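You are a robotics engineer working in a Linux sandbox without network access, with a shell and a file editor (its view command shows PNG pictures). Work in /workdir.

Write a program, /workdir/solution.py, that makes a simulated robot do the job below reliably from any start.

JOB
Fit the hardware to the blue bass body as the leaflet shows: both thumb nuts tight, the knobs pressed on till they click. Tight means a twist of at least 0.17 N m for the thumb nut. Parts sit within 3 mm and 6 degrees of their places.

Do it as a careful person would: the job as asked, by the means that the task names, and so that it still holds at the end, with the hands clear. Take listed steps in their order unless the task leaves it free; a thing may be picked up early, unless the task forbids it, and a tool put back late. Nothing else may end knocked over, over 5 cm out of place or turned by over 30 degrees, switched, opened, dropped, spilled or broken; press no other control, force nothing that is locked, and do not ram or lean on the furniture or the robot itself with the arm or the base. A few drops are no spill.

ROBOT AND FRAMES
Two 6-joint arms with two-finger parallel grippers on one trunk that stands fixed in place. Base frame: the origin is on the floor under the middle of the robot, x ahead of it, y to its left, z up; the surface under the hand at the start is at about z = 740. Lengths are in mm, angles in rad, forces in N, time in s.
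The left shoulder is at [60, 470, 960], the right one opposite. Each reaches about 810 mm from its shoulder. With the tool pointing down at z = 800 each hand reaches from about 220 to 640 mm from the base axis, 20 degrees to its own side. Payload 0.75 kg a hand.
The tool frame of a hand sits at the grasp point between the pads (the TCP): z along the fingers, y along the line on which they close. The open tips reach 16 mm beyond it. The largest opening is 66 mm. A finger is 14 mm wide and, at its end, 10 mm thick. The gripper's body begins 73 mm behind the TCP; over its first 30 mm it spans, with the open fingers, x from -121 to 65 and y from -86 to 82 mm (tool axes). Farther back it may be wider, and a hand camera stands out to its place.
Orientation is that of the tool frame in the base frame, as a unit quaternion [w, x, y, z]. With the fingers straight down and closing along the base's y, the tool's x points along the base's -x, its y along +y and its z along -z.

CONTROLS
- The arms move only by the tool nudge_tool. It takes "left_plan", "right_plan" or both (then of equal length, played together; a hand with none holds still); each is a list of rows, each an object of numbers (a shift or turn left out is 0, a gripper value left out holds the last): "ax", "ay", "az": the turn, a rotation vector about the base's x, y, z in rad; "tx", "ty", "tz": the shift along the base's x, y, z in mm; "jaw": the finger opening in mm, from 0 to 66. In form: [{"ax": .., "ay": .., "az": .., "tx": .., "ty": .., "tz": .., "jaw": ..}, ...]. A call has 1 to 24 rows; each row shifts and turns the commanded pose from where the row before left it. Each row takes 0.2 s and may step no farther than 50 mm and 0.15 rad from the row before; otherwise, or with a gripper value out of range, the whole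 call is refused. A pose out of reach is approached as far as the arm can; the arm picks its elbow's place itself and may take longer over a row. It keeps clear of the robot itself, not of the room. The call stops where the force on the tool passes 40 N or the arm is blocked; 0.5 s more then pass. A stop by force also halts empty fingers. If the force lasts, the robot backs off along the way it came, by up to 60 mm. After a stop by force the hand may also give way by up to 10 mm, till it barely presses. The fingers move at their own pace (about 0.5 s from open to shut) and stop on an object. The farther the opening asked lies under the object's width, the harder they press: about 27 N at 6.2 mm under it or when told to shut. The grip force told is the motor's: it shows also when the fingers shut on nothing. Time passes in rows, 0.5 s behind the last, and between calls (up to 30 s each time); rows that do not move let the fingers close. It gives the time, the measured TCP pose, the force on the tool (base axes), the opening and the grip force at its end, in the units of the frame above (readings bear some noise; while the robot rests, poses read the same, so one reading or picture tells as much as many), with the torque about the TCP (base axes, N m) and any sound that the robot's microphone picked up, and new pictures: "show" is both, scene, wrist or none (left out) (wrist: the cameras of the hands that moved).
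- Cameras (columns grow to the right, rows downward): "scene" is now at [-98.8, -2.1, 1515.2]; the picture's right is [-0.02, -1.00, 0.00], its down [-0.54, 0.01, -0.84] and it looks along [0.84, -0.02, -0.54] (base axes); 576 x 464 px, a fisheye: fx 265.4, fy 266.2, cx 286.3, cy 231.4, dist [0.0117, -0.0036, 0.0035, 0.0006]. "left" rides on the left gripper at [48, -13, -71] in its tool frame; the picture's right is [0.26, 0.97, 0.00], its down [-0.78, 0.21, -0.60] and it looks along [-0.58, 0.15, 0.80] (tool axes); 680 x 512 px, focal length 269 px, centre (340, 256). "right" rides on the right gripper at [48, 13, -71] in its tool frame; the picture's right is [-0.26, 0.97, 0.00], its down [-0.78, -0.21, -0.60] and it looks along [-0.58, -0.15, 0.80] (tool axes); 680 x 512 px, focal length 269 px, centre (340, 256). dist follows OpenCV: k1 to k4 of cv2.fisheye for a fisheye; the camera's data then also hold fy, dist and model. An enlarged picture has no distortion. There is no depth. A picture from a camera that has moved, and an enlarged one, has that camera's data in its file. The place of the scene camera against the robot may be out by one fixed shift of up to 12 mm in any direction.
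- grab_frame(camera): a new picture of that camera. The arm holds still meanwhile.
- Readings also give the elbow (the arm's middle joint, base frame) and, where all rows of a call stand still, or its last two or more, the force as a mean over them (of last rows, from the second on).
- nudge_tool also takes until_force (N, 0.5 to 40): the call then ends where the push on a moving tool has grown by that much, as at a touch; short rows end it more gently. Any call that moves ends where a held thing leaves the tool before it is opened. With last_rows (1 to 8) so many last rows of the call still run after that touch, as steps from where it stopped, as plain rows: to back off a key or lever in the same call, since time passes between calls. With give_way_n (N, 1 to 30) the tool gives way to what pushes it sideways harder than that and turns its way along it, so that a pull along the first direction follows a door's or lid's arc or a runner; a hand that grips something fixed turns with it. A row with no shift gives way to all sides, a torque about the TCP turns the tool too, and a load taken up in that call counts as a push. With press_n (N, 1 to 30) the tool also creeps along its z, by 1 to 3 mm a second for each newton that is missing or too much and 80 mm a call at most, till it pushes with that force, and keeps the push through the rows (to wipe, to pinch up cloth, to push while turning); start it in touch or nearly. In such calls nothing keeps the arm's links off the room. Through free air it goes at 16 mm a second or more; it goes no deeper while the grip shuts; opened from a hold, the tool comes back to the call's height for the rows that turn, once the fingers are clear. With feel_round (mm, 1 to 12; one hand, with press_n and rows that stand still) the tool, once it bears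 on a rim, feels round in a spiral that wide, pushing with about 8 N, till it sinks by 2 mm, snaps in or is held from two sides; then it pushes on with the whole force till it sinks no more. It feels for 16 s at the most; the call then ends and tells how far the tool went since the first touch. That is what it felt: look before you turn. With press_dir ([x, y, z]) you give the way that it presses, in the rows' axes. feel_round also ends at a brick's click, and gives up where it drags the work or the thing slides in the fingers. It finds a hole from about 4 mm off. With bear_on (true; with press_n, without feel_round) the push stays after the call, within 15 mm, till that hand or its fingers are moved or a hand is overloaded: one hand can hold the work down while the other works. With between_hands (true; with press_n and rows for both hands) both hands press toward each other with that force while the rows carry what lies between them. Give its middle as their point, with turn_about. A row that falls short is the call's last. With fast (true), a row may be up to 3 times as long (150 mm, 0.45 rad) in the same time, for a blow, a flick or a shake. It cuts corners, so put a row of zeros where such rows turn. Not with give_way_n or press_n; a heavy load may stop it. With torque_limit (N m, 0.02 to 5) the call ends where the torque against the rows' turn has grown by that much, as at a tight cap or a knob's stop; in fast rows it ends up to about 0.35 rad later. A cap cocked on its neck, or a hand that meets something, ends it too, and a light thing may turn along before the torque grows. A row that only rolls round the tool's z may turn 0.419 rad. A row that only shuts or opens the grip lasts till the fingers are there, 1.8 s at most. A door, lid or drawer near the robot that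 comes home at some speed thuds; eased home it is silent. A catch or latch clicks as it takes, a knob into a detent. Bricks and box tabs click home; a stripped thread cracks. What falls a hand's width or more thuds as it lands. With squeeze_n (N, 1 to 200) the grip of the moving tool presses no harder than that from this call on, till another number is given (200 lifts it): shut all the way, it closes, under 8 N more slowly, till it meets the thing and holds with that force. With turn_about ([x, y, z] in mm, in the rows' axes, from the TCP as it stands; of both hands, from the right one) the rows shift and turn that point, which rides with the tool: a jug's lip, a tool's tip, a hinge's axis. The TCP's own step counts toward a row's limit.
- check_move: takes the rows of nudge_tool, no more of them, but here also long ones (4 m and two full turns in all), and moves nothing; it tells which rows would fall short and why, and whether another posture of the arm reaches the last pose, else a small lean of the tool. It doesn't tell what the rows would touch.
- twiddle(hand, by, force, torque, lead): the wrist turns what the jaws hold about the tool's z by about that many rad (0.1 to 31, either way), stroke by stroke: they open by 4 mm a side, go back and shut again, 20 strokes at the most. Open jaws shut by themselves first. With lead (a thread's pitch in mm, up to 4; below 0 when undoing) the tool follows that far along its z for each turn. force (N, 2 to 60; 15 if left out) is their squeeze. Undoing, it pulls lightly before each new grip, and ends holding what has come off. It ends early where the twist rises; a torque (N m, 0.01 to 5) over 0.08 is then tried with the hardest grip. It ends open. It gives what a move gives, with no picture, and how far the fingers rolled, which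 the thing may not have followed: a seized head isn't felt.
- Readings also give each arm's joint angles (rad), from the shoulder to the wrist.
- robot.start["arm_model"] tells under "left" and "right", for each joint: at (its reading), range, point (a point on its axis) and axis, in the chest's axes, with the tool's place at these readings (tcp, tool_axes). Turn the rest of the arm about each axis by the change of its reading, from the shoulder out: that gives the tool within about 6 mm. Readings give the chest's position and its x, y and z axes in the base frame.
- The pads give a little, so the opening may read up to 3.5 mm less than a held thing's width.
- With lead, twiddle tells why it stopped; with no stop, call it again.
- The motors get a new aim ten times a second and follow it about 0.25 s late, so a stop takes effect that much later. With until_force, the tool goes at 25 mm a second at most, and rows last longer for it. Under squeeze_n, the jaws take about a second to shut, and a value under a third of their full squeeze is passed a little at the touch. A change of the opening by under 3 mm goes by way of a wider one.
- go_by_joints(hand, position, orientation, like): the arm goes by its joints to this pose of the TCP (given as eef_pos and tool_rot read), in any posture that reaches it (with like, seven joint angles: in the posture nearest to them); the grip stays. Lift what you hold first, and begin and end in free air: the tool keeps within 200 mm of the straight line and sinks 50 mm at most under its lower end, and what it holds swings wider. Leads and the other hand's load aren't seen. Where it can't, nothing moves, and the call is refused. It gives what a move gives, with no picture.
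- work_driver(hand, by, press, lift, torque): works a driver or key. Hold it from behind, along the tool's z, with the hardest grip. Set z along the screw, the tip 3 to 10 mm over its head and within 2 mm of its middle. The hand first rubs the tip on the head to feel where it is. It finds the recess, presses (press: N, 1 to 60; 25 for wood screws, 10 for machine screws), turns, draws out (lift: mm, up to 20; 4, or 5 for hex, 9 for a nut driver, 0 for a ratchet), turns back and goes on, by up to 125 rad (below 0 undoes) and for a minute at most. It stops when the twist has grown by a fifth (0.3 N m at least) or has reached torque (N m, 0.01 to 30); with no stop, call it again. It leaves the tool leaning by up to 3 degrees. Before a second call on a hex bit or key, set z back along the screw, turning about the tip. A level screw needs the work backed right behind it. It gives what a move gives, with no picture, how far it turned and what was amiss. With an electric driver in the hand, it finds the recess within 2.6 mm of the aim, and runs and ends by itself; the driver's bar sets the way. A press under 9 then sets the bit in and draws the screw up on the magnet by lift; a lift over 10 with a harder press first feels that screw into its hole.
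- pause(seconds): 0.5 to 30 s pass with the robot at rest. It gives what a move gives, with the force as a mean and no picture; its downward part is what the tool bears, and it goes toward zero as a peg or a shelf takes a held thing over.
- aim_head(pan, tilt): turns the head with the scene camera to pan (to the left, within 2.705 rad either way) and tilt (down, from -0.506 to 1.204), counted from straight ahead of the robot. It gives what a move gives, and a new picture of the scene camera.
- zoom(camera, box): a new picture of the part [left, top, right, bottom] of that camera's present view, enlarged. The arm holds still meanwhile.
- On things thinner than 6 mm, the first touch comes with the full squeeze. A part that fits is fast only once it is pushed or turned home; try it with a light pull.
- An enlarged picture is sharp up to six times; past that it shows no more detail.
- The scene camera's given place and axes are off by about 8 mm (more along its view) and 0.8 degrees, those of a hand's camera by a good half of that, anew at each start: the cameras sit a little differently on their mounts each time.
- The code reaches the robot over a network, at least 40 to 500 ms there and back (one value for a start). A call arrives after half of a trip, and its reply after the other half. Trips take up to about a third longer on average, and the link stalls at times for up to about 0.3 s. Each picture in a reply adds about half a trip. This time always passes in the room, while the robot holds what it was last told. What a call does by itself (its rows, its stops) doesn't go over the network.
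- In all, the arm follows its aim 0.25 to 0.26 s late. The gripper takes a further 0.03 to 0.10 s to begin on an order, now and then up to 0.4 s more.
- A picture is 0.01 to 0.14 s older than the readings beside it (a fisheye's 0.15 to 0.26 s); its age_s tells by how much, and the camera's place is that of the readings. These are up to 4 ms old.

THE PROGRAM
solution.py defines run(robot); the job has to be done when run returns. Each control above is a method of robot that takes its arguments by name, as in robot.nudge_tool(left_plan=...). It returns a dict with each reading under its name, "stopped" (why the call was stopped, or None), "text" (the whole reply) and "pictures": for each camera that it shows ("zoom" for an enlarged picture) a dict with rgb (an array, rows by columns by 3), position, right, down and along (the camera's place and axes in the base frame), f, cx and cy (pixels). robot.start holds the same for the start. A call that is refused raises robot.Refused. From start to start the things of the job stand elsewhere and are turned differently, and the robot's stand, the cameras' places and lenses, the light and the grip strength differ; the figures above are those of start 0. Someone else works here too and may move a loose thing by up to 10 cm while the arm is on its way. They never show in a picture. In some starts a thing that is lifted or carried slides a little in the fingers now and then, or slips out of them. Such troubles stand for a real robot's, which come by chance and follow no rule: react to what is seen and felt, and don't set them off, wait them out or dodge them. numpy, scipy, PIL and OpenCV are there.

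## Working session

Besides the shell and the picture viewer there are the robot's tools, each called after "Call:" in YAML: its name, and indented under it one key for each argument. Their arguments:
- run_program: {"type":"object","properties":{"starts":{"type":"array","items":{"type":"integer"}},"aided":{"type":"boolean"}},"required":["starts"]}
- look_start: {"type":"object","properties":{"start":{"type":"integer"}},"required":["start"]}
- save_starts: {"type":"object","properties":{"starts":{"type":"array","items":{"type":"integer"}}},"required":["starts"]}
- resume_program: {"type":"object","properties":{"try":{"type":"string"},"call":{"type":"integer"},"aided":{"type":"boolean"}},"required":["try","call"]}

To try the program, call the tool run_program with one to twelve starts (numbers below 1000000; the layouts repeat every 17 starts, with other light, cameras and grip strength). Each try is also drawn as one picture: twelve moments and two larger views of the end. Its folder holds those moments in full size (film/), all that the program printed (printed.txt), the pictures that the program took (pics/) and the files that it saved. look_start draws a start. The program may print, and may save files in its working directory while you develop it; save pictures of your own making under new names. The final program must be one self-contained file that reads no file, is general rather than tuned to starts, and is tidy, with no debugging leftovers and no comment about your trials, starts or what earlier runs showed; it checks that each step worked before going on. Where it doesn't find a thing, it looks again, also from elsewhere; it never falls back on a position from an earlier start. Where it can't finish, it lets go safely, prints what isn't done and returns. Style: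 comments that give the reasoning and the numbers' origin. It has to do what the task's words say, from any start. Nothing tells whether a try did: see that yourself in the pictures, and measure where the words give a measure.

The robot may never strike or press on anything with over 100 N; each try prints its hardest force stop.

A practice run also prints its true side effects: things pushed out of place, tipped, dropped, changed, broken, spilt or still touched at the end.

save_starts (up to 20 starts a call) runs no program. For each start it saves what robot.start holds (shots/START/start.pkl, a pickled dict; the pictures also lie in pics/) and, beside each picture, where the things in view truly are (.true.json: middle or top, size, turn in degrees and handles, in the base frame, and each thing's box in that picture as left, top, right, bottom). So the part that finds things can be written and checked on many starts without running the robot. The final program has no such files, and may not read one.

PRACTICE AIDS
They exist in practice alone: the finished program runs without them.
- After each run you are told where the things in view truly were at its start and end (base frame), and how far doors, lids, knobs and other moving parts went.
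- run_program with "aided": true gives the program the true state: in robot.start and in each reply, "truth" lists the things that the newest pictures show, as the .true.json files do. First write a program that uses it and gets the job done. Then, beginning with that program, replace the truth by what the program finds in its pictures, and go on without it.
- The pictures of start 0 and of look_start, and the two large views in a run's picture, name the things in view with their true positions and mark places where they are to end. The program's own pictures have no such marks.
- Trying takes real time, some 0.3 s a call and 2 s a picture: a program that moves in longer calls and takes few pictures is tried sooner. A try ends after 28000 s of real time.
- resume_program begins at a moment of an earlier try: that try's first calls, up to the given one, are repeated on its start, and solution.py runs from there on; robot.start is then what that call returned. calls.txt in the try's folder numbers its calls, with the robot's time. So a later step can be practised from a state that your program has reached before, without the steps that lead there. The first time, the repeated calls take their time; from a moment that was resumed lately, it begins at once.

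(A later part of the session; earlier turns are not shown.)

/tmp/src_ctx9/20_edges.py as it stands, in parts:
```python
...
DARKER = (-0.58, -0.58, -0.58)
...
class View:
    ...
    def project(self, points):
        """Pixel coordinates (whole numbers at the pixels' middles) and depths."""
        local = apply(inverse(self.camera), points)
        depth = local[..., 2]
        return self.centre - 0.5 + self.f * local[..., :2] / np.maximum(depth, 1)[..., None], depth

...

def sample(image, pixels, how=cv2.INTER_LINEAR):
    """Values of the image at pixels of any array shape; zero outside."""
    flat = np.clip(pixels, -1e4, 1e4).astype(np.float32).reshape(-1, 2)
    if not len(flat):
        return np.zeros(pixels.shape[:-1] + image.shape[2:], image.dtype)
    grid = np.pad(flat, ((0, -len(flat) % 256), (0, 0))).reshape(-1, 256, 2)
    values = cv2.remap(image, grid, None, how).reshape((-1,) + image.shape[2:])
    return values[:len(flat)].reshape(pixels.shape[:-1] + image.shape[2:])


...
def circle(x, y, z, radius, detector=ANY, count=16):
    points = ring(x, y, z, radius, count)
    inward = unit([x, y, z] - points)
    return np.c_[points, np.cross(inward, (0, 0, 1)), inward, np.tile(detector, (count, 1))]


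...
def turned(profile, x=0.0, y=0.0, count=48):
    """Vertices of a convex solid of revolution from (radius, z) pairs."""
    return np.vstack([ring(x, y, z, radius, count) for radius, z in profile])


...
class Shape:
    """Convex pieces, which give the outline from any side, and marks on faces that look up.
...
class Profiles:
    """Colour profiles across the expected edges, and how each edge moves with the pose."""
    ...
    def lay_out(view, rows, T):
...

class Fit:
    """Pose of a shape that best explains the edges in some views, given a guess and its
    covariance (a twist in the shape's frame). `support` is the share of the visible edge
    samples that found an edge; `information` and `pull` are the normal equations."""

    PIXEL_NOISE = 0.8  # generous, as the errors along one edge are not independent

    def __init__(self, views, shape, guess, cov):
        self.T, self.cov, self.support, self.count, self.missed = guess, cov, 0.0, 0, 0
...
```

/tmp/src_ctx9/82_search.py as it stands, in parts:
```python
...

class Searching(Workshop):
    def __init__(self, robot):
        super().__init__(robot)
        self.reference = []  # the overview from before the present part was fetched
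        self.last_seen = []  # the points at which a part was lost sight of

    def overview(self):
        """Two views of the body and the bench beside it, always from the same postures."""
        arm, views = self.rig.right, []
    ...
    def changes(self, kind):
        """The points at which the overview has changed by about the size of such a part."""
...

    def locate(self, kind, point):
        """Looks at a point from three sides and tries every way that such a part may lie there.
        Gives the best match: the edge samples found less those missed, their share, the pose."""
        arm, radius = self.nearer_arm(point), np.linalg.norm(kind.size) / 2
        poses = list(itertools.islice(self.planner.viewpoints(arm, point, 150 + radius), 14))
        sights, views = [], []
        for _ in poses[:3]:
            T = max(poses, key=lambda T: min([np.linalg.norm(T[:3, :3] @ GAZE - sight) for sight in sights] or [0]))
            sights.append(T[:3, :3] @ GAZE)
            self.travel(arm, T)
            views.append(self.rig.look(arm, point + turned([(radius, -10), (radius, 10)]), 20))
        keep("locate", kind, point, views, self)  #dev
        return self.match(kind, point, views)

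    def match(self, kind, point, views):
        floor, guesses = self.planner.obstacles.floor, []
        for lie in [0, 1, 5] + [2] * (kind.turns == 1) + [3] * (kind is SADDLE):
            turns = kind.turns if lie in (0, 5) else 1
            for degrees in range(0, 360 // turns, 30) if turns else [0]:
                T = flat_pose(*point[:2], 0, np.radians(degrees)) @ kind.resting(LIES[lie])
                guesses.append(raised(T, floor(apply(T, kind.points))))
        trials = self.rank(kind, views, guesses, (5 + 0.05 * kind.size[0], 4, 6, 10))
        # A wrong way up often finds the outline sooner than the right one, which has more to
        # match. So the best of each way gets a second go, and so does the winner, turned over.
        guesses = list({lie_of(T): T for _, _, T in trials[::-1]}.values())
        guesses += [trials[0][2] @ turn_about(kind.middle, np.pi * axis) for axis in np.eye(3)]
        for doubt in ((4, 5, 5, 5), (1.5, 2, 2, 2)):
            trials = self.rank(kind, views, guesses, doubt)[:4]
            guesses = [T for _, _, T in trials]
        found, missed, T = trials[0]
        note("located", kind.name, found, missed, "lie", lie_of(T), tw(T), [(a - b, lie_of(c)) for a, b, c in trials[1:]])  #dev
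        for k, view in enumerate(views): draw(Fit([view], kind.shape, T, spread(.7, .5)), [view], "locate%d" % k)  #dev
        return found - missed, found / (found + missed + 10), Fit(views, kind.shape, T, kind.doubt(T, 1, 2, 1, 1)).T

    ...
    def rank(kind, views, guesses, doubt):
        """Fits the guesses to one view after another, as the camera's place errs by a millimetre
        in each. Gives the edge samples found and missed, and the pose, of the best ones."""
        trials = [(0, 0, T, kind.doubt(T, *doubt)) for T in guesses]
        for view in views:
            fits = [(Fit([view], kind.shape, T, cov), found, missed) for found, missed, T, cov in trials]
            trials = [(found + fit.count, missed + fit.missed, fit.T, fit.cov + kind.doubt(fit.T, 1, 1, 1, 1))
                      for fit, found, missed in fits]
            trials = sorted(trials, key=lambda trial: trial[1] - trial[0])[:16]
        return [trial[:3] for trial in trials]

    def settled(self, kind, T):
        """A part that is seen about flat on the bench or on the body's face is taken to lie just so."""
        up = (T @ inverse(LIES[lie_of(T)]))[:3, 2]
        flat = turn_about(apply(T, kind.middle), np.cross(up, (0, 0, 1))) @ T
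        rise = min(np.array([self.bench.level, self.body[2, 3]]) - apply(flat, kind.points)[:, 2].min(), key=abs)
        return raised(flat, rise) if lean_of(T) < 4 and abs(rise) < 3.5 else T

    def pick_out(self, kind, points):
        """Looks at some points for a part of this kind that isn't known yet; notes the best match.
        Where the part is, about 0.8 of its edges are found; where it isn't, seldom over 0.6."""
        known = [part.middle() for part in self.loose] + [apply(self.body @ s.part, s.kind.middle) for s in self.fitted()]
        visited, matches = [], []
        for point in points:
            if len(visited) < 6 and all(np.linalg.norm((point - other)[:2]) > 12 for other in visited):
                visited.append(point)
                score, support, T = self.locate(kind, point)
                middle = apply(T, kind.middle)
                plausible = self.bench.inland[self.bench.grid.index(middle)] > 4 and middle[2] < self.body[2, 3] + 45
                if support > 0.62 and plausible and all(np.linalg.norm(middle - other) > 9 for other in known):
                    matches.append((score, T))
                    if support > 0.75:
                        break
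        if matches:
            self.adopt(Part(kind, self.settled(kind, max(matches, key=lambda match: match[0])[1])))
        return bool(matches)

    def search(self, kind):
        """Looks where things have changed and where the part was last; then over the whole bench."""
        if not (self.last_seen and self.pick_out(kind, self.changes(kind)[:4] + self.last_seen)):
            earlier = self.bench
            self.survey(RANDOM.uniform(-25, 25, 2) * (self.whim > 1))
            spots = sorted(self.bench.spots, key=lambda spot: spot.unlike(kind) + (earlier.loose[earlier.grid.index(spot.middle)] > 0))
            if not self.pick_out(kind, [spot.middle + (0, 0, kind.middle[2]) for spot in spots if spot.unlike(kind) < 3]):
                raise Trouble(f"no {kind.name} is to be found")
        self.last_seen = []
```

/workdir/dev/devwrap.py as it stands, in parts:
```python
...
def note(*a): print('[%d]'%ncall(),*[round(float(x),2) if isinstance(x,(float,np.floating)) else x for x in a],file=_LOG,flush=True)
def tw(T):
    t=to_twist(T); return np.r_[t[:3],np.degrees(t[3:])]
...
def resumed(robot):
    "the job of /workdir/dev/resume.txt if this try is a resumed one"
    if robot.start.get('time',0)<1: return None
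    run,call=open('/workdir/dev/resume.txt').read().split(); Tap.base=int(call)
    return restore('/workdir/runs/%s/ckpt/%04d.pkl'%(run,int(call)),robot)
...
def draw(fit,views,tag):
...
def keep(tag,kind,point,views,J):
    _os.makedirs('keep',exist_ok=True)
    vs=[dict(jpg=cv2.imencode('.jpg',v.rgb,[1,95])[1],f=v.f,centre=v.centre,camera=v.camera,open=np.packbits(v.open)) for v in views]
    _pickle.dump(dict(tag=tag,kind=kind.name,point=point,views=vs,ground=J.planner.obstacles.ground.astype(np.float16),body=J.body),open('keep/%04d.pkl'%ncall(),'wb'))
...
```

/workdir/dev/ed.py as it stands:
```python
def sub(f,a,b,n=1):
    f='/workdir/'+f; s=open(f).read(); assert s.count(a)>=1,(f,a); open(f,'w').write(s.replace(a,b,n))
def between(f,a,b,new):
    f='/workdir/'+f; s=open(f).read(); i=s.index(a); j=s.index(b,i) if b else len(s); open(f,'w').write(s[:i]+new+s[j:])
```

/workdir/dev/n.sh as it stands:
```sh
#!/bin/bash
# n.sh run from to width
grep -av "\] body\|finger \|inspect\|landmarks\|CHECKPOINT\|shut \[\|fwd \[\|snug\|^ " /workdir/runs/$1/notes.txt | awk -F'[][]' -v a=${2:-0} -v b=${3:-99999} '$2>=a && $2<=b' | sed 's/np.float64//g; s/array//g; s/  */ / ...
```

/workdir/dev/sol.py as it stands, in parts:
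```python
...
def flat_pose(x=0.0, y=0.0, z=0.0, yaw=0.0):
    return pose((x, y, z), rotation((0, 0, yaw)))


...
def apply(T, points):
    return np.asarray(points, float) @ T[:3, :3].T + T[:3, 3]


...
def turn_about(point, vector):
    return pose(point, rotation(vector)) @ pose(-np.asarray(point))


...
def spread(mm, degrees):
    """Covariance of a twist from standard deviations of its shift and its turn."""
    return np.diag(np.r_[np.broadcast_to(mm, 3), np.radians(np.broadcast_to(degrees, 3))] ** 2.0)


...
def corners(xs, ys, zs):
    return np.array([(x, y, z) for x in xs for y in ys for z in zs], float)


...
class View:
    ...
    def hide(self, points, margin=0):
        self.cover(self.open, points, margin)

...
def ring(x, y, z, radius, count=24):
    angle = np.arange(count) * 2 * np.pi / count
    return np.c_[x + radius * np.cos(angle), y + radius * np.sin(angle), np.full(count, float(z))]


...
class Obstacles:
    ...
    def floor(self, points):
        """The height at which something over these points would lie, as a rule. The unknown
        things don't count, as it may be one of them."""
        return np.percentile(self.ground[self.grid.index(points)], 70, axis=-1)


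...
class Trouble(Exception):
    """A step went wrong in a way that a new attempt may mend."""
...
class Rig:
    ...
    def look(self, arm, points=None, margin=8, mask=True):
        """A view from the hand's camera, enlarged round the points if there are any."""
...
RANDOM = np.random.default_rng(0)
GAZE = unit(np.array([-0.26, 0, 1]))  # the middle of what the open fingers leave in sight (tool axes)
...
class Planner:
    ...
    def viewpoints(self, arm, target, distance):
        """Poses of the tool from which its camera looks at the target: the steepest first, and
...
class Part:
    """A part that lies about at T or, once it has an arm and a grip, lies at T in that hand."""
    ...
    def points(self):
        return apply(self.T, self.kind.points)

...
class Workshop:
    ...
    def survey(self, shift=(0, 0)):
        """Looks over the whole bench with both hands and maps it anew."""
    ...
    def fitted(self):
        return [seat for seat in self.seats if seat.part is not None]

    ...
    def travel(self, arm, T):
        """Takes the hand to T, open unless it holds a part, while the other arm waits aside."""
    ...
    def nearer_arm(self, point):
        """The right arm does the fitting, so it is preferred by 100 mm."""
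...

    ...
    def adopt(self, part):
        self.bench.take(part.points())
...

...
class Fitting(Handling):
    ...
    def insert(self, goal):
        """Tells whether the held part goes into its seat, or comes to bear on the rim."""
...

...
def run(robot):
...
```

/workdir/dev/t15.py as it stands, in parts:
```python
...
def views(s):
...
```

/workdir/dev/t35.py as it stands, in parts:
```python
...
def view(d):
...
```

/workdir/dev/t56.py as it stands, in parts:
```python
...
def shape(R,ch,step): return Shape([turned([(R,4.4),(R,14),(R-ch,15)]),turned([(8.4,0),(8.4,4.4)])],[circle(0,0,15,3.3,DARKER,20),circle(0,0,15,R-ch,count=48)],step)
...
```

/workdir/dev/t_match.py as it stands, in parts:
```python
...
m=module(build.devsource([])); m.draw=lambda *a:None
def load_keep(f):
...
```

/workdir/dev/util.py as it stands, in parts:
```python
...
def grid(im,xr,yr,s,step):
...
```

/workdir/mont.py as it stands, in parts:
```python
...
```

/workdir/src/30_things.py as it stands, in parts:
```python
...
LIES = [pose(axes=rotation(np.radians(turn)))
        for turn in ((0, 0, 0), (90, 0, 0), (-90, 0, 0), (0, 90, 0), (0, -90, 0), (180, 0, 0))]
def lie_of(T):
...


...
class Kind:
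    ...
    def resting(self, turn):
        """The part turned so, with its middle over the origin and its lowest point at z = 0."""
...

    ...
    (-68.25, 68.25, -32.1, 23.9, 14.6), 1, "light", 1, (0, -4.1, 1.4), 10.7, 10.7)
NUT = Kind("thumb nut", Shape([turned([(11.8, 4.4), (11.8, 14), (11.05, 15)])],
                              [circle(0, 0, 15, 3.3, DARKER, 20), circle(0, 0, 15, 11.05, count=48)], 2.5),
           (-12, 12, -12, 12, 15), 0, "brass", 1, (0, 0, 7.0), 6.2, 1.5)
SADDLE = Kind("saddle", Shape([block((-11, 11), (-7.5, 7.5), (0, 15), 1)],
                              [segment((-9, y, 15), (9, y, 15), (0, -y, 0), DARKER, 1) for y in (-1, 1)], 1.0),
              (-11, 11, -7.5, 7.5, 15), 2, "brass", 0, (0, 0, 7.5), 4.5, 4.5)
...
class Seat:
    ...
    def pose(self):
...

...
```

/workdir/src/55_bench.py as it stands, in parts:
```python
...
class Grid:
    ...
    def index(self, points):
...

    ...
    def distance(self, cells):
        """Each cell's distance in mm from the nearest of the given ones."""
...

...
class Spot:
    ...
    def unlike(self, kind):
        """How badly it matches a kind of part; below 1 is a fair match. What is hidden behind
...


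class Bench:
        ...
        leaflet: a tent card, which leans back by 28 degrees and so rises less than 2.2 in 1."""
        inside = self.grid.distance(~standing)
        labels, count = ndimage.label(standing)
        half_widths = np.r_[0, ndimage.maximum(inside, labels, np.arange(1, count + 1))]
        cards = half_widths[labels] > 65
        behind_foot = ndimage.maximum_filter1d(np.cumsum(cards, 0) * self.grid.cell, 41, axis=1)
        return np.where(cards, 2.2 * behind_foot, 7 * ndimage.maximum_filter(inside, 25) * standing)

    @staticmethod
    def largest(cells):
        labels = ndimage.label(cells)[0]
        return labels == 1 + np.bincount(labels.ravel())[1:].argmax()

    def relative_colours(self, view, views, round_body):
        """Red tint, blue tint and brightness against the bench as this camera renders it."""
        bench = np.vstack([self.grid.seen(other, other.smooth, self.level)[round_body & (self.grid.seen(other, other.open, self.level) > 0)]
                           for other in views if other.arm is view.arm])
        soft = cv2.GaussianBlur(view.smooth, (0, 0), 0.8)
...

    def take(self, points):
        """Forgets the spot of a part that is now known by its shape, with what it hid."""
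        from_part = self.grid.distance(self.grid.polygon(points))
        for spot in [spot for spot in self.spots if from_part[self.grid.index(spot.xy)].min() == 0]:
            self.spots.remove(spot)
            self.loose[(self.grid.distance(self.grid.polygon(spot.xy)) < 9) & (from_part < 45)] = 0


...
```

```bash
cd /workdir && cat > /tmp/e2.py <<'EOF'
import sys; sys.path.insert(0,'/workdir/dev')
from ed import *
sub('src/30_things.py','''Shape([turned([(11.8, 4.4), (11.8, 14), (11.05, 15)])],
                              [circle(0, 0, 15, 3.3, DARKER, 20), circle(0, 0, 15, 11.05, count=48)], 2.5),''','''Shape([turned([(12, 4.4), (12, 14), (11.1, 15)]), turned([(8.4, 0), (8.4, 4.4)])],
                              [circle(0, 0, 15, 3.3, DARKER, 20), circle(0, 0, 15, 11.1, count=48)], 1.8),''')
sub('src/20_edges.py','''def sample(image''','''def edge_map(view, tolerance):
    """For each pixel and each of eight directions, whether an edge crosses that direction within
    so many pixels: from -1 for none to 1 for a strong one, and 0 where the view is hidden."""
    down, right = np.gradient(np.log(view.smooth + 12), axis=(0, 1))
    steps = np.dstack([np.linalg.norm(right * np.cos(angle) + down * np.sin(angle), axis=2)
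                       for angle in np.arange(8) * np.pi / 8])
    steps *= steps > 0.9 * steps.max(2, keepdims=True)
    size = 2 * round(tolerance) + 1
    steps = ndimage.maximum_filter(steps, (size, size, 1))
    return (steps - 0.05) / (steps + 0.05) * view.open[..., None]


def sample(image''')
between('src/82_search.py','    def match(self, kind, point, views):','        # A wrong way up often','''    def scan(self, kind, point, view):
        """Slides and turns the part's edges over the view, within SCAN of the point and in every
        way that it can lie. Gives the poses that match best, none of them near a better one."""
        radius = np.linalg.norm(kind.size) / 2
        step = 1.5 + 0.05 * radius
        edges = edge_map(view, 0.6 * step * view.f / view.project(point)[1])
        near = np.arange(step / 2 - SCAN / 3, SCAN / 3, step)
        found = []
        for lie in [0, 1, 5] + [2] * (kind.turns == 1) + [3] * (kind is SADDLE):
            turns = kind.turns if lie in (0, 5) else 1
            for yaw in np.arange(0, 2 * np.pi / turns, 1.4 * step / radius) if turns else [0]:
                lying = flat_pose(*point[:2], 0, yaw) @ kind.resting(LIES[lie])
                under = apply(lying, kind.points[::len(kind.points) // 12])
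                # The outline changes with the line of sight, so it is drawn anew for nine patches.
                for patch in corners((-1, 0, 1), (-1, 0, 1), [0]) * SCAN * 2 / 3:
                    shifts = patch + corners(near, near, [0])
                    shifts[:, 2] = self.planner.obstacles.floor(under + shifts[:, None])
                    T = pose(np.median(shifts, 0)) @ lying
                    rows, pixels, normals, _ = Profiles.lay_out(view, kind.shape.edges(view, T), T)
                    some = slice(None, None, 1 + len(rows) // 70)
                    pixels = view.project(apply(lying, rows[some, :3]) + shifts[:, None])[0]
                    x, y = np.moveaxis(np.clip(pixels.round(), 0, np.array(edges.shape[1::-1]) - 1).astype(int), 2, 0)
                    ways = np.rint(np.arctan2(*normals[some].T[::-1]) * 8 / np.pi).astype(int) % 8
                    scores = edges[y, x, ways].sum(1) * some.step
                    found.append((scores.max(), lie, pose(shifts[scores.argmax()]) @ lying))
        best = []
        for _, lie, T in sorted(found, key=lambda option: -option[0]):
            rivals = [other for other in best if lie_of(other) == lie]
            if len(rivals) < 6 and all(abs(apply(T - other, kind.points)).max() > 3 * step for other in rivals):
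                best.append(T)
        return best

    def match(self, kind, point, views):
        guesses = [T for view in views[:2] for T in self.scan(kind, point, view)]
        trials = self.rank(kind, views, guesses, (2 + 0.03 * kind.size[0], 4, 6, 6))
''')
sub('src/82_search.py','class Searching(Workshop):','''SCAN = 54.0  # a part is looked for this far to either side of where it is thought to be


class Searching(Workshop):''')
EOF
python3 /tmp/e2.py; cd dev; timeout 580 python3 -W ignore t_match.py '024_start71:0[23][089]*' '024_start67:07*' '024_start67:08[1]*' '024_start65:0[12]*' '024_start70:*'
```

```text
024_start71 0283 thumb nut 152 0.76 lie 2 tilt 0.9 mid [ 543. -408.  753.] from [ 537. -408.] low 740.7 [[(134, 1), (9, 1), (-6, 5)]] 13s
024_start71 0290 thumb nut 118 0.71 lie 1 tilt 0.4 mid [ 543. -409.  754.] from [ 526. -401.] low 741.9 [[(114, 2), (-9, 1), (-20, 2)]] 13s
024_start71 0305 thumb nut 177 0.81 lie 2 tilt 2.3 mid [ 543. -408.  753.] from [ 537. -408.] low 740.2 [[(173, 1), (4, 5), (-10, 2)]] 12s
024_start67 0772 control plate 156 0.57 lie 0 tilt 1.6 mid [ 436. -500.  756.] from [ 486. -513.] low 739.2 [[(-144, 5), (-165, 5), (-288, 5)]] 85s
024_start67 0810 control plate 1200 0.98 lie 0 tilt 0.8 mid [ 419. -469.  757.] from [ 418. -470.] low 740.7 [[(430, 5), (428, 5), (274, 5)]] 83s
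024_start67 0818 control plate -148 0.38 lie 0 tilt 22.8 mid [ 647. -199.  806.] from [ 596. -179.] low 764.3 [[(-172, 2), (-205, 5), (-305, 1)]] 84s
024_start65 0152 bridge 1028 0.86 lie 0 tilt 0.8 mid [ 399. -558.  746.] from [ 396. -542.] low 737.5 [[(434, 5), (432, 5), (371, 5)]] 43s
024_start65 0204 thumb nut 35 0.56 lie 2 tilt 11.3 mid [ 476. -422.  793.] from [ 444. -472.] low 779.2 [[(-3, 2), (-9, 1), (-17, 1)]] 12s
024_start65 0212 thumb nut 54 0.72 lie 5 tilt 0.8 mid [ 387. -582.  747.] from [ 419. -630.] low 739.1 [[(54, 5), (8, 0), (4, 0)]] 10s
024_start65 0250 thumb nut 85 0.79 lie 5 tilt 1.4 mid [ 387. -583.  746.] from [ 387. -581.] low 737.9 [[(81, 5), (57, 0), (20, 0)]] 12s
024_start65 0272 thumb nut 252 0.85 lie 0 tilt 0.8 mid [ 424. -479.  745.] from [ 425. -479.] low 737.7 [[(252, 0), (30, 5), (21, 5)]] 13s
024_start70 0132 bridge 1111 0.89 lie 0 tilt 0.5 mid [ 396. -389.  746.] from [ 368. -411.] low 738.3 [[(432, 5), (379, 5), (304, 5)]] 67s
```

```bash
cd /workdir && cat > /tmp/e3.py <<'EOF'
import sys; sys.path.insert(0,'/workdir/dev')
from ed import *
between('src/82_search.py','    def scan(self, kind, point, view):','        best = []','''    def scan(self, kind, point, view):
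        """Slides and turns the part's edges over the view, within SCAN of the point and in every
        way that it can lie. Gives the poses that match best, none of them near a better one."""
        radius = np.linalg.norm(kind.size) / 2
        step = 1.5 + 0.05 * radius
        edges = edge_map(view, 0.6 * step * view.f / view.project(point)[1])
        # The outline of a small part changes with the line of sight, so it is drawn anew for each patch.
        strips = np.array_split(np.arange(-SCAN, SCAN + 1, step), round(7 / step))
        patches = [corners(xs, ys, [0]) for xs in strips for ys in strips]
        found = []
        for lie in [0, 1, 5] + [2] * (kind.turns == 1) + [3] * (kind is SADDLE):
            turns = kind.turns if lie in (0, 5) else 1
            for yaw in np.arange(0, 2 * np.pi / turns, 1.4 * step / radius) if turns else [0]:
                lying = flat_pose(*point[:2], 0, yaw) @ kind.resting(LIES[lie])
                under = apply(lying, kind.points[::len(kind.points) // 12])
                for shifts in patches:
                    shifts[:, 2] = self.planner.obstacles.floor(under + shifts[:, None])
                    scores = slide(view, edges, kind.shape, lying, shifts)
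                    found.append((scores.max(), lie, pose(shifts[scores.argmax()]) @ lying))
''')
sub('src/20_edges.py','''class Fit:''','''def slide(view, edges, shape, T, shifts):
    """How well a shape lies on the view's edge map at each of some shifts from T."""
    middle = pose(np.median(shifts, 0)) @ T
    rows = shape.edges(view, middle)
    every = 1 + len(rows) // 70
    rows, _, normals, _ = Profiles.lay_out(view, rows[::every], middle)
    pixels = view.project(apply(T, rows[:, :3]) + shifts[:, None])[0]
    x, y = np.moveaxis(np.clip(pixels.round(), 0, np.array(edges.shape[1::-1]) - 1).astype(int), 2, 0)
    directions = np.rint(np.arctan2(normals[:, 1], normals[:, 0]) * 8 / np.pi).astype(int) % 8
    return edges[y, x, directions].sum(1) * every


class Fit:''')
EOF
python3 /tmp/e3.py; cd dev; (timeout 570 python3 -W ignore t_match.py '024_start65:*' > /tmp/o1 &) ; timeout 570 python3 -W ignore t_match.py '024_start67:07*' '024_start67:08[1]*' '024_start70:*' '024_start69:*' '024_start64:*' '022_*:*'; sleep 20; cat /tmp/o1
```

```text
Still running in the background as job /tmp/bash_jobs.1000/3156472d686b (pid 8505).
```

```bash
cat /tmp/bash_jobs.1000/3156472d686b/stdout | sed 's/^02._start//' | cut -c1-140; cat /tmp/bash_jobs.1000/3156472d686b/stderr | tail; cat /tmp/o1| sed 's/^02._start//' | cut -c1-140; uptime
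```

```text
65 0152 bridge 1026 0.86 lie 0 tilt 0.8 mid [ 399. -558.  746.] from [ 396. -542.] low 737.5 [[(437, 5), (377, 5), (355, 5)]] 38s
65 0204 thumb nut 30 0.54 lie 1 tilt 11.8 mid [ 461. -425.  798.] from [ 444. -472.] low 784.6 [[(-2, 2), (-22, 1), (-25, 2)]] 20s
65 0212 thumb nut 56 0.73 lie 5 tilt 0.8 mid [ 387. -582.  747.] from [ 419. -630.] low 739.1 [[(54, 5), (39, 0), (8, 0)]] 19s
65 0250 thumb nut 85 0.79 lie 5 tilt 1.3 mid [ 387. -583.  746.] from [ 387. -581.] low 737.9 [[(81, 5), (41, 0), (39, 0)]] 19s
65 0272 thumb nut 256 0.86 lie 0 tilt 0.9 mid [ 424. -479.  745.] from [ 425. -479.] low 737.7 [[(252, 0), (60, 5), (18, 5)]] 19s
65 0749 saddle 17 0.52 lie 5 tilt 1.7 mid [274. 168. 749.] from [309. 205.] low 741.0 [[(-3, 0), (-29, 1), (-44, 5)]] 30s
65 0757 saddle 212 0.86 lie 1 tilt 1.9 mid [303. -58. 747.] from [302. -71.] low 739.3 [[(196, 0), (186, 0), (178, 5)]] 34s
65 0800 saddle 29 0.55 lie 5 tilt 3.3 mid [277. 220. 752.] from [309. 205.] low 744.1 [[(9, 0), (8, 5), (-2, 1)]] 30s
65 0808 saddle 269 0.86 lie 0 tilt 0.6 mid [ 517. -396.  793.] from [ 523. -395.] low 785.1 [[(254, 0), (154, 5), (153, 5)]] 30s
65 0902 pickup -11 0.37 lie 5 tilt 9.6 mid [ 873. -675.  751.] from [ 826. -707.] low 734.0 [[(-13, 5), (-27, 1), (-67, 0)]] 9s
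65 0911 pickup 649 0.98 lie 0 tilt 0.4 mid [403. 219. 752.] from [405. 220.] low 739.6 [[(649, 0), (340, 5), (340, 5)]] 30s
65 0920 pickup -131 0.31 lie 5 tilt 2.3 mid [635. 339. 751.] from [649. 314.] low 737.3 [[(-141, 5), (-156, 1), (-414, 0)]] 27s
65 0927 pickup -68 0.36 lie 5 tilt 6.3 mid [445. 392. 758.] from [393. 394.] low 742.7 [[(-68, 5), (-90, 1), (-288, 0)]] 29s
65 0934 pickup -90 0.35 lie 5 tilt 3.3 mid [570. 344. 748.] from [572. 313.] low 732.8 [[(-124, 1), (-133, 5), (-377, 0)]] 29s
65 0941 pickup -20 0.46 lie 5 tilt 2.1 mid [660. 395. 752.] from [649. 396.] low 737.9 [[(-23, 5), (-282, 1), (-294, 0)]] 29s
65 0974 pickup -12 0.37 lie 5 tilt 8.0 mid [ 865. -670.  753.] from [ 821. -706.] low 736.2 [[(-14, 5), (-52, 0), (-113, 1)]] 9s
65 0983 pickup 647 0.98 lie 0 tilt 0.6 mid [403. 219. 752.] from [405. 221.] low 739.2 [[(647, 0), (342, 5), (342, 5)]] 27s
65 0991 pickup -118 0.33 lie 5 tilt 0.8 mid [635. 341. 752.] from [651. 314.] low 738.9 [[(-121, 5), (-196, 1), (-405, 0)]] 24s
65 0999 pickup -50 0.36 lie 5 tilt 15.8 mid [524. 377. 768.] from [572. 313.] low 743.7 [[(-56, 5), (-128, 1), (-245, 0)]] 22s
65 0152 bridge 1026 0.86 lie 0 tilt 0.8 mid [ 399. -558.  746.] from [ 396. -542.] low 737.5 [[(437, 5), (377, 5), (355, 5)]] 38s
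65 0204 thumb nut 30 0.54 lie 1 tilt 11.8 mid [ 461. -425.  798.] from [ 444. -472.] low 784.6 [[(-2, 2), (-22, 1), (-25, 2)]] 20s
65 0212 thumb nut 56 0.73 lie 5 tilt 0.8 mid [ 387. -582.  747.] from [ 419. -630.] low 739.1 [[(54, 5), (39, 0), (8, 0)]] 19s
65 0250 thumb nut 85 0.79 lie 5 tilt 1.3 mid [ 387. -583.  746.] from [ 387. -581.] low 737.9 [[(81, 5), (41, 0), (39, 0)]] 19s
65 0272 thumb nut 256 0.86 lie 0 tilt 0.9 mid [ 424. -479.  745.] from [ 425. -479.] low 737.7 [[(252, 0), (60, 5), (18, 5)]] 19s
65 0749 saddle 17 0.52 lie 5 tilt 1.7 mid [274. 168. 749.] from [309. 205.] low 741.0 [[(-3, 0), (-29, 1), (-44, 5)]] 30s
65 0757 saddle 212 0.86 lie 1 tilt 1.9 mid [303. -58. 747.] from [302. -71.] low 739.3 [[(196, 0), (186, 0), (178, 5)]] 34s
65 0800 saddle 29 0.55 lie 5 tilt 3.3 mid [277. 220. 752.] from [309. 205.] low 744.1 [[(9, 0), (8, 5), (-2, 1)]] 30s
65 0808 saddle 269 0.86 lie 0 tilt 0.6 mid [ 517. -396.  793.] from [ 523. -395.] low 785.1 [[(254, 0), (154, 5), (153, 5)]] 30s
65 0902 pickup -11 0.37 lie 5 tilt 9.6 mid [ 873. -675.  751.] from [ 826. -707.] low 734.0 [[(-13, 5), (-27, 1), (-67, 0)]] 9s
65 0911 pickup 649 0.98 lie 0 tilt 0.4 mid [403. 219. 752.] from [405. 220.] low 739.6 [[(649, 0), (340, 5), (340, 5)]] 30s
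65 0920 pickup -131 0.31 lie 5 tilt 2.3 mid [635. 339. 751.] from [649. 314.] low 737.3 [[(-141, 5), (-156, 1), (-414, 0)]] 27s
65 0927 pickup -68 0.36 lie 5 tilt 6.3 mid [445. 392. 758.] from [393. 394.] low 742.7 [[(-68, 5), (-90, 1), (-288, 0)]] 29s
65 0934 pickup -90 0.35 lie 5 tilt 3.3 mid [570. 344. 748.] from [572. 313.] low 732.8 [[(-124, 1), (-133, 5), (-377, 0)]] 29s
65 0941 pickup -20 0.46 lie 5 tilt 2.1 mid [660. 395. 752.] from [649. 396.] low 737.9 [[(-23, 5), (-282, 1), (-294, 0)]] 29s
65 0974 pickup -12 0.37 lie 5 tilt 8.0 mid [ 865. -670.  753.] from [ 821. -706.] low 736.2 [[(-14, 5), (-52, 0), (-113, 1)]] 9s
65 0983 pickup 647 0.98 lie 0 tilt 0.6 mid [403. 219. 752.] from [405. 221.] low 739.2 [[(647, 0), (342, 5), (342, 5)]] 27s
65 0991 pickup -118 0.33 lie 5 tilt 0.8 mid [635. 341. 752.] from [651. 314.] low 738.9 [[(-121, 5), (-196, 1), (-405, 0)]] 24s
65 0999 pickup -50 0.36 lie 5 tilt 15.8 mid [524. 377. 768.] from [572. 313.] low 743.7 [[(-56, 5), (-128, 1), (-245, 0)]] 22s
 14:30:26 up  7:22,  0 users,  load average: 1.23, 2.25, 1.68
```

```bash
cd /workdir/dev; cat > /tmp/p.py <<'EOF'
import sys; sys.path.insert(0,'/workdir/dev')
from t_match import *
import cProfile,pstats
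for f in ('024_start65/keep/0757','024_start67/keep/0772'):
    J,kind,p,vs=load_keep('/workdir/runs/%s.pkl'%f); m.note=lambda *a:print(a)
    cProfile.run('J.match(kind,p,vs)','/tmp/prof'); s=pstats.Stats('/tmp/prof'); 
    for k,v in sorted(s.stats.items(),key=lambda kv:-kv[1][3])[2:14]: print(k[2],v[0],round(v[2],1),round(v[3],1))
EOF
python3 -W ignore /tmp/p.py | cut -c1-200; ./n.sh 024_start65 735 830 200; cd ..; python3 mont.py pics/m.png 3 600 runs/024_start65/fits/0757_locate*.jpg
```

```text
('located', 'saddle', 241, 29, 'lie', 1, array([302.28, -50.23, 747.59,  87.74,  -1.03,   0.72]), [(196, 0), (186, 0), (178, 5)])
match 1 0.0 27.8
scan 2 0.3 19.1
slide 1692 2.1 10.1
__init__ 117 0.2 8.7
rank 3 0.0 8.4
lie_of 38644 1.2 6.1
inverse 258032 2.6 5.1
edges 2401 0.4 5.0
__init__ 697 0.3 4.4
search 230 2.1 3.5
project 23303 1.6 3.4
pose 262492 0.9 2.6
('located', 'control plate', 678, 41, 'lie', 0, array([ 404.29, -441.83,  740.64,   -0.51,    0.17,  -61.15]), [(279, 5), (159, 5), (-27, 0)])
match 1 0.0 32.3
__init__ 114 0.2 19.7
rank 3 0.0 19.1
edges 1240 1.0 13.8
__init__ 684 0.6 12.9
scan 2 0.1 12.5
slide 544 1.1 9.2
search 188 4.0 6.0
within 19840 1.4 5.5
outline 4960 0.7 3.8
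project 34026 1.5 3.5
sample 4024 0.1 2.3
[736] hover saddle [0.0] 0 [0. 0. 0. 0. 0. 0.]
[736] TROUBLE saddle it is no longer where it was
[741] changes [(0.39, ([303., -61., 746.])), (0.17, ([309., 205., 746.])), (0.21, ([302., -71., 746.])), (1.08, ([ 356., -393., 788.]))]
[749] located saddle 64 173 lie 1 [297.59 198.13 733.88 71.17 -69.22 -72.55] [(-120, 2), (-120, 5), (-124, 3)]
[757] located saddle 294 50 lie 0 [302.52 -57.98 740.03 -2.32 -1.3 179.8 ] [(234, 0), (206, 1), (174, 5)]
[757] direct saddle [302.83 -58.13 738.81 -0. -0. 179.67] 1.33 1.98
[760] hover saddle [0.83] 96 [-0.15 -0.87 -0.97 0.74 0.1 -0.31]
[763] grip at [-0.88 0.61 -0.69 0.1 -0.13 -0.06]
[764] width 20.7 33.2
[768] seated bridge 0.89 161 [ 0.53 -0.18 -0.16 0.15 -0.46 0.03] sd [0.05 0.03 0.1 0.28 0.22 0.05]
[769] held saddle 1.0 80 [-0.06 0.31 2.31 -0.42 0.1 0.12] 20.7
[769] held saddle 1.0 80 [-0.06 0.38 2.48 -0.55 0.52 -0.05] 20.7
[769] slip [-0.23 -0.05 -1.92] [ 0.1 -0.42 -0.12]
[775] lined up [-0.25 -0.42 -0.5 0.04 0.39 -0.02]
[776] dipped [ 0.55 0.96 0.82 -0.07 0.19 0.06]
[777] lowered -2.0 [ 0.87 0.3 -0.13 -0.16 0.08 0.19]
[777] IN saddle 0
[787] seated saddle 0.87 199 [ 0.23 0.2 2.42 0.71 -1.29 0.23] sd [0.05 0.03 0.08 0.14 0.33 0.15]
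[787] seated saddle 0.88 201 [ 0.25 0.21 2.5 0.69 -1.51 0.22] sd [0.05 0.03 0.08 0.14 0.34 0.15]
[787] RESULT saddle [ 0.23 0.2 2.42 0.71 -1.29 0.23]
[787] TROUBLE saddle it isn't seen in its place
[792] changes [(0.18, ([309., 205., 746.])), (0.54, ([ 523., -395., 796.]))]
[800] located saddle 59 177 lie 5 [ 289.88 203.56 742.83 -127.3 -124.73 -3.28] [(-123, 1), (-123, 2), (-124, 3)]
[808] located saddle 312 36 lie 0 [ 518.03 -395.31 785.98 1.19 -1.34 -89.92] [(246, 0), (156, 5), (156, 5)]
[816] seated saddle 0.82 186 [ 0.67 0.51 0.4 1.25 -0.44 0.2 ] sd [0.05 0.03 0.08 0.16 0.36 0.15]
[816] seated saddle 0.86 196 [0.39 0.52 0.54 1.21 0.74 0.08] sd [0.05 0.03 0.08 0.17 0.36 0.15]
[816] RESULT saddle [ 0.67 0.51 0.4 1.25 -0.44 0.2 ]
[819] seated saddle 0.99 109 [-0.11 0.01 0.09 -0.46 0.02 0.09] sd [0.19 0.04 0.31 0.18 0.81 0.18]
[820] seated saddle 0.97 90 [ 0.15 -0.46 -0.04 -1.63 -0.15 0.22] sd [0.13 0.07 0.32 0.2 0.56 0.23]
[821] seated saddle 0.97 68 [-0.12 -0.13 0.19 -0.49 0.05 0.09] sd [0.13 0.25 0.32 0.89 0.57 0.31]
[822] seated saddle 0.96 88 [-0.04 -0.16 0.1 -0.31 0.53 0.09] sd [0.14 0.22 0.32 0.51 0.62 0.33]
[826] direct pickup [393.29 112.31 738.81 0. 0. 25.46] 0.0 None
[826] relay left 1.75 0.87 [340. 60. 738.81 0. 0. 60. ] tilt 10.0 skew 0.0
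[828] hover pickup [0.94] 201 [ 0.34 -0.28 0.28 -0.41 0.2 0.08]
[830] grip at [-0.42 -0.8 -0.18 -0.11 -0.13 0.03]
```

View /workdir/pics/m.png

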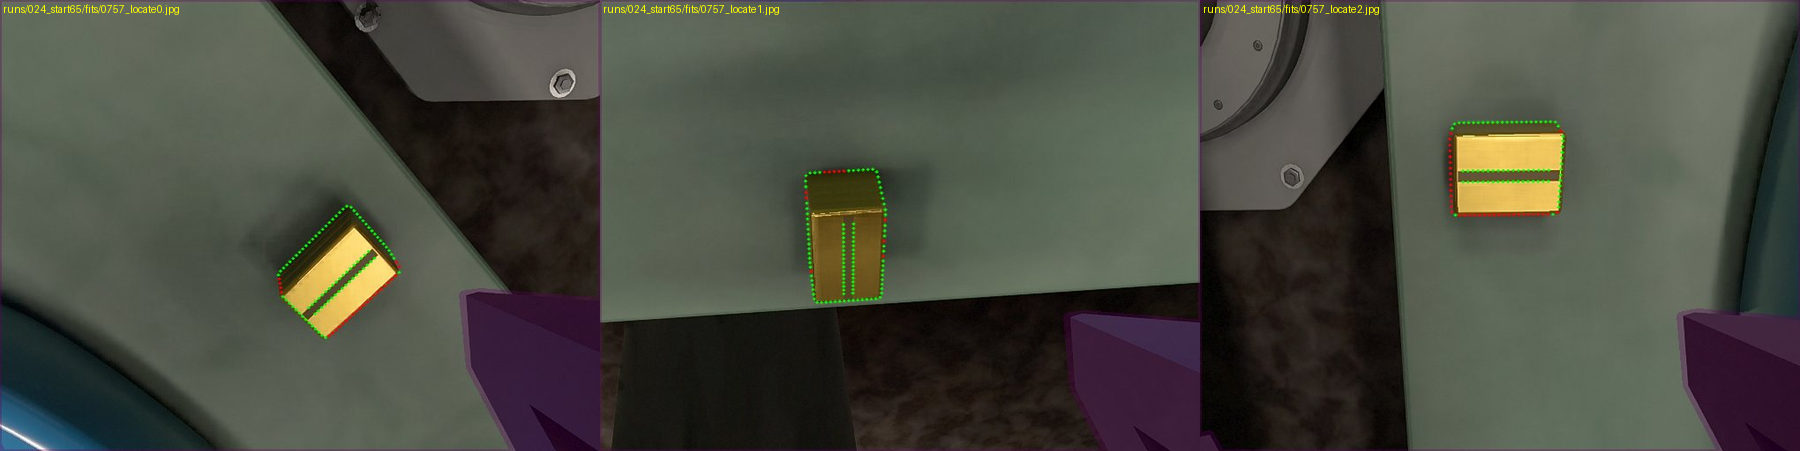

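```bash
cd /workdir && cat > /tmp/e4.py <<'EOF'
import sys; sys.path.insert(0,'/workdir/dev')
from ed import *
between('src/82_search.py','    def locate(self, kind, point):','    @staticmethod\n    def rank','''    def views_of(self, kind, point):
        """Enlarged views of the place round a point, from up to three sides."""
        arm, radius = self.nearer_arm(point), np.linalg.norm(kind.size) / 2
        poses = list(itertools.islice(self.planner.viewpoints(arm, point, 165 + radius), 14))
        sights, views = [], []
        for _ in poses[:3]:
            T = max(poses, key=lambda T: min([np.linalg.norm(T[:3, :3] @ GAZE - sight) for sight in sights] or [0]))
            sights.append(T[:3, :3] @ GAZE)
            self.travel(arm, T)
            views.append(self.rig.look(arm, point + ring(0, 0, 0, radius), SCAN))
        keep("locate", kind, point, views, self)  #dev
        return views

    def scan(self, kind, lie, point, view):
        """Slides and turns the edges of a part that lies so over the view, round a point. Gives
        the four poses that match best, none of them near a better one."""
        radius = np.linalg.norm(kind.size) / 2
        step = 1.5 + 0.05 * radius
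        edges = edge_map(view, 0.6 * step * view.f / view.project(point)[1])
        # The outline of a small part changes with the line of sight, so it is drawn anew for each patch.
        strips = np.array_split(np.arange(-SCAN, SCAN + 1, step), round(7 / step))
        patches = [corners(xs, ys, [0]) for xs in strips for ys in strips]
        turns, found, best = kind.turns if lie in (0, 5) else 1, [], []
        for yaw in np.arange(0, 2 * np.pi / turns, 1.4 * step / radius) if turns else [0]:
            lying = flat_pose(*point[:2], 0, yaw) @ kind.resting(LIES[lie])
            under = apply(lying, kind.points[::len(kind.points) // 12])
            for shifts in patches:
                shifts[:, 2] = self.planner.obstacles.floor(under + shifts[:, None])
                scores = slide(view, edges, kind.shape, lying, shifts)
                found.append((scores.max(), pose(shifts[scores.argmax()]) @ lying))
        for _, T in sorted(found, key=lambda option: -option[0]):
            if len(best) < 4 and all(abs(apply(T - other, kind.points)).max() > 3 * step for other in best):
                best.append(T)
        return best

    def match(self, kind, point, views):
        """Tries every way that such a part may lie near a point. Gives the best match: the edge
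        samples found less those missed, their share, the pose."""
        lies = [0, 1, 5] + [2] * (kind.turns == 1) + [3] * (kind is SADDLE)
        guesses = [T for view in views[:2] for lie in lies for T in self.scan(kind, lie, point, view)]
        trials = self.rank(kind, views, guesses, (2 + 0.03 * kind.size[0], 4, 6, 6))
        # A wrong way up often finds the outline sooner than the right one, which has more to
        # match. So the best of each way gets a second go, and so does the winner, turned over.
        turns = np.pi * np.array([(1, 0, 0), (0, 1, 0), (0, 0, 1), (0.5, 0, 0), (-0.5, 0, 0)])
        guesses = list({lie_of(T): T for _, _, T in trials[::-1]}.values())
        for doubt in ((4, 5, 5, 5), (1.5, 2, 2, 2)):
            guesses += [trials[0][2] @ turn_about(kind.middle, turn) for turn in turns]
            trials = self.rank(kind, views, guesses, doubt)[:4]
            guesses = [T for _, _, T in trials]
        found, missed, T = trials[0]
        note("located", kind.name, found, missed, "lie", lie_of(T), tw(T), [(a - b, lie_of(c)) for a, b, c in trials[1:]])  #dev
        for k, view in enumerate(views): draw(Fit([view], kind.shape, T, spread(.7, .5)), [view], "locate%d" % k)  #dev
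        return found - missed, found / (found + missed + 10), Fit(views, kind.shape, T, kind.doubt(T, 1, 2, 1, 1)).T

''')
sub('src/82_search.py','[:16]\n        return [trial','[:12]\n        return [trial')
between('src/82_search.py','    def pick_out(',None,'''    def pick_out(self, kind, points):
        """Looks round some points for a part of this kind that isn't known yet; notes the best
        match. Where the part is, about 0.8 of its edges are found; where it isn't, seldom over 0.6."""
        known = [part.points() for part in self.loose] + [apply(self.body @ s.part, s.kind.points) for s in self.fitted()]
        points, visited, matches = list(points), [], []
        while points and len(visited) < 6:
            point = points.pop(0)
            views = [] if any(abs(point - other)[:2].max() < 20 for other in visited) else self.views_of(kind, point)
            if not views:
                continue
            visited.append(point)
            for view, other in itertools.product(views, known):
                if np.ptp(other, axis=0).max() < 1.5 * np.linalg.norm(kind.size):  # it can't lie on a thing as small
                    view.hide(other, 3)
            score, support, T = self.match(kind, point, views)
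            middle = apply(T, kind.middle)
            if self.bench.inland[self.bench.grid.index(middle)] > 4 and middle[2] < self.body[2, 3] + 45:
                if support > 0.62:
                    matches.append((support, T))
                if support > 0.5:  # what lay at the rim of the views is worth a look of its own
                    points.insert(0, middle)
                if support > 0.75 and score > 60:
                    break
        if matches:
            self.adopt(Part(kind, self.settled(kind, max(matches, key=lambda match: match[0])[1])))
        return bool(matches)

    def search(self, kind):
        """Looks where things have changed and where the part was last; then at what stands on
        the bench, the new things first; then all over the body."""
        found = self.last_seen and self.pick_out(kind, self.changes(kind)[:3] + self.last_seen)
        if not found:
            earlier = self.bench
            self.survey(RANDOM.uniform(-25, 25, 2) * (self.whim > 1))
            spots = [spot for spot in self.bench.spots if spot.unlike(kind) < 3]
            spots.sort(key=lambda spot: spot.unlike(kind) + self.whim * RANDOM.random())
            points = self.bench.newcomers(earlier, kind)[:2] + [spot.middle for spot in spots]
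            found = self.pick_out(kind, [point + (0, 0, kind.middle[2]) for point in points])
        if not found and self.whim > 0:
            points = apply(self.body, corners((-100, 0, 100), (-85, 10, 105, 200), [kind.middle[2]]))
            found = self.pick_out(kind, RANDOM.permutation(points))
        if not found:
            raise Trouble(f"no {kind.name} is to be found")
        self.last_seen = []
''')
sub('src/55_bench.py','''    def take(self, points):''','''    def newcomers(self, earlier, kind):
        """The points at which something stands that an earlier map hasn't, those first that are
        most like such a part in size. That finds it even where it touches another thing."""
        new = (self.loose > 8) & (self.inland > 7) & (self.grid.distance(earlier.loose > 8) > 4)
        labels, count = ndimage.label(ndimage.binary_opening(new, np.ones((4, 4))))
        cells = [self.grid.xy[labels == k] for k in range(1, count + 1)]
        cells.sort(key=lambda xy: abs(np.log(len(xy) * self.grid.cell ** 2 / kind.size[:2].prod())))
        return [np.r_[xy.mean(0), self.level] for xy in cells]

    def take(self, points):''')
EOF
python3 /tmp/e4.py; cd dev; (timeout 500 python3 -u -W ignore t_match.py '024_start65:0[1278]*' '024_start65:0911' > /tmp/o1 &) ; timeout 500 python3 -u -W ignore t_match.py '024_start67:07*' '024_start70:*' '024_start69:*' '024_start64:*' '022_start5*:*' '022_start62:*'  '022_start63:01[347]*' > /tmp/o2; cat /tmp/o1 /tmp/o2 | sed 's/^02._start//' | cut -c1-140
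```

```text
65 0152 bridge 1026 0.86 lie 0 tilt 0.8 mid [ 399. -558.  746.] from [ 396. -542.] low 737.5 [[(437, 5), (377, 5), (355, 5)]] 34s
65 0204 thumb nut 30 0.54 lie 1 tilt 11.8 mid [ 461. -425.  798.] from [ 444. -472.] low 784.6 [[(-2, 2), (-10, 2), (-22, 1)]] 20s
65 0212 thumb nut 56 0.73 lie 5 tilt 0.8 mid [ 387. -582.  747.] from [ 419. -630.] low 739.1 [[(54, 5), (53, 5), (8, 0)]] 22s
65 0250 thumb nut 85 0.79 lie 5 tilt 1.3 mid [ 387. -583.  746.] from [ 387. -581.] low 737.9 [[(85, 5), (81, 5), (41, 0)]] 21s
65 0272 thumb nut 256 0.86 lie 0 tilt 0.9 mid [ 424. -479.  745.] from [ 425. -479.] low 737.7 [[(252, 0), (252, 0), (77, 5)]] 24s
65 0749 saddle 17 0.52 lie 5 tilt 1.7 mid [274. 168. 749.] from [309. 205.] low 741.0 [[(12, 1), (-1, 5), (-3, 0)]] 27s
65 0757 saddle 240 0.82 lie 0 tilt 0.8 mid [303. -58. 748.] from [302. -71.] low 739.9 [[(212, 1), (208, 2), (208, 1)]] 27s
65 0800 saddle 20 0.53 lie 1 tilt 0.8 mid [273. 158. 745.] from [309. 205.] low 736.9 [[(20, 5), (19, 5), (18, 5)]] 23s
65 0808 saddle 270 0.86 lie 0 tilt 0.7 mid [ 517. -396.  793.] from [ 523. -395.] low 785.1 [[(269, 0), (254, 0), (159, 2)]] 24s
65 0911 pickup 649 0.98 lie 0 tilt 0.4 mid [403. 219. 752.] from [405. 220.] low 739.6 [[(649, 0), (649, 0), (340, 5)]] 25s
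67 0772 control plate 637 0.93 lie 0 tilt 1.6 mid [ 419. -469.  755.] from [ 486. -513.] low 738.9 [[(290, 5), (279, 5), (159, 5)]] 44s
70 0132 bridge 1071 0.87 lie 0 tilt 0.5 mid [ 396. -389.  746.] from [ 368. -411.] low 738.3 [[(430, 5), (382, 5), (381, 5)]] 36s
69 0134 bridge 891 0.8 lie 0 tilt 12.6 mid [ 442. -261.  795.] from [ 442. -267.] low 781.7 [[(510, 5), (492, 5), (454, 5)]] 35s
69 0686 thumb rest 372 0.95 lie 0 tilt 1.6 mid [354. -35. 789.] from [345. -59.] low 781.7 [[(372, 0), (372, 0), (274, 5)]] 21s
64 0771 battery 405 0.92 lie 0 tilt 0.4 mid [ 511. -531.  748.] from [ 507. -533.] low 739.7 [[(244, 5), (243, 5), (243, 5)]] 31s
58 0162 bridge -132 0.37 lie 1 tilt 31.8 mid [ 408. -361.  771.] from [ 362. -426.] low 737.8 [[(-196, 2), (-201, 2), (-211, 1)]] 25s
58 0170 bridge 803 0.81 lie 0 tilt 14.4 mid [ 439. -273.  799.] from [ 472. -253.] low 784.2 [[(498, 5), (390, 5), (359, 5)]] 25s
58 0177 bridge 1167 0.88 lie 0 tilt 14.8 mid [ 438. -273.  799.] from [ 441. -297.] low 784.3 [[(521, 5), (517, 5), (517, 5)]] 30s
59 0138 bridge 1017 0.84 lie 0 tilt 11.6 mid [ 444. -265.  796.] from [ 448. -267.] low 783.4 [[(488, 5), (479, 5), (437, 5)]] 17s
62 0122 bridge 1041 0.85 lie 0 tilt 0.2 mid [ 315. -410.  746.] from [ 328. -435.] low 738.9 [[(538, 5), (537, 5), (481, 5)]] 15s
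63 0130 bridge -309 0.25 lie 5 tilt 6.1 mid [292. -79. 780.] from [324. -18.] low 765.8 [[(-318, 5), (-348, 2), (-362, 5)]] 15s
63 0137 bridge -223 0.29 lie 2 tilt 18.1 mid [ 388. -213.  805.] from [ 326. -151.] low 776.1 [[(-254, 2), (-270, 1), (-363, 5)]] 16s
63 0144 bridge 142 0.61 lie 2 tilt 10.3 mid [209. -73. 767.] from [216. -96.] low 737.7 [[(109, 5), (26, 1), (15, 5)]] 16s
63 0171 bridge -169 0.36 lie 5 tilt 8.1 mid [ 248. -265.  736.] from [ 309. -246.] low 724.3 [[(-313, 5), (-319, 5), (-334, 2)]] 24s
```

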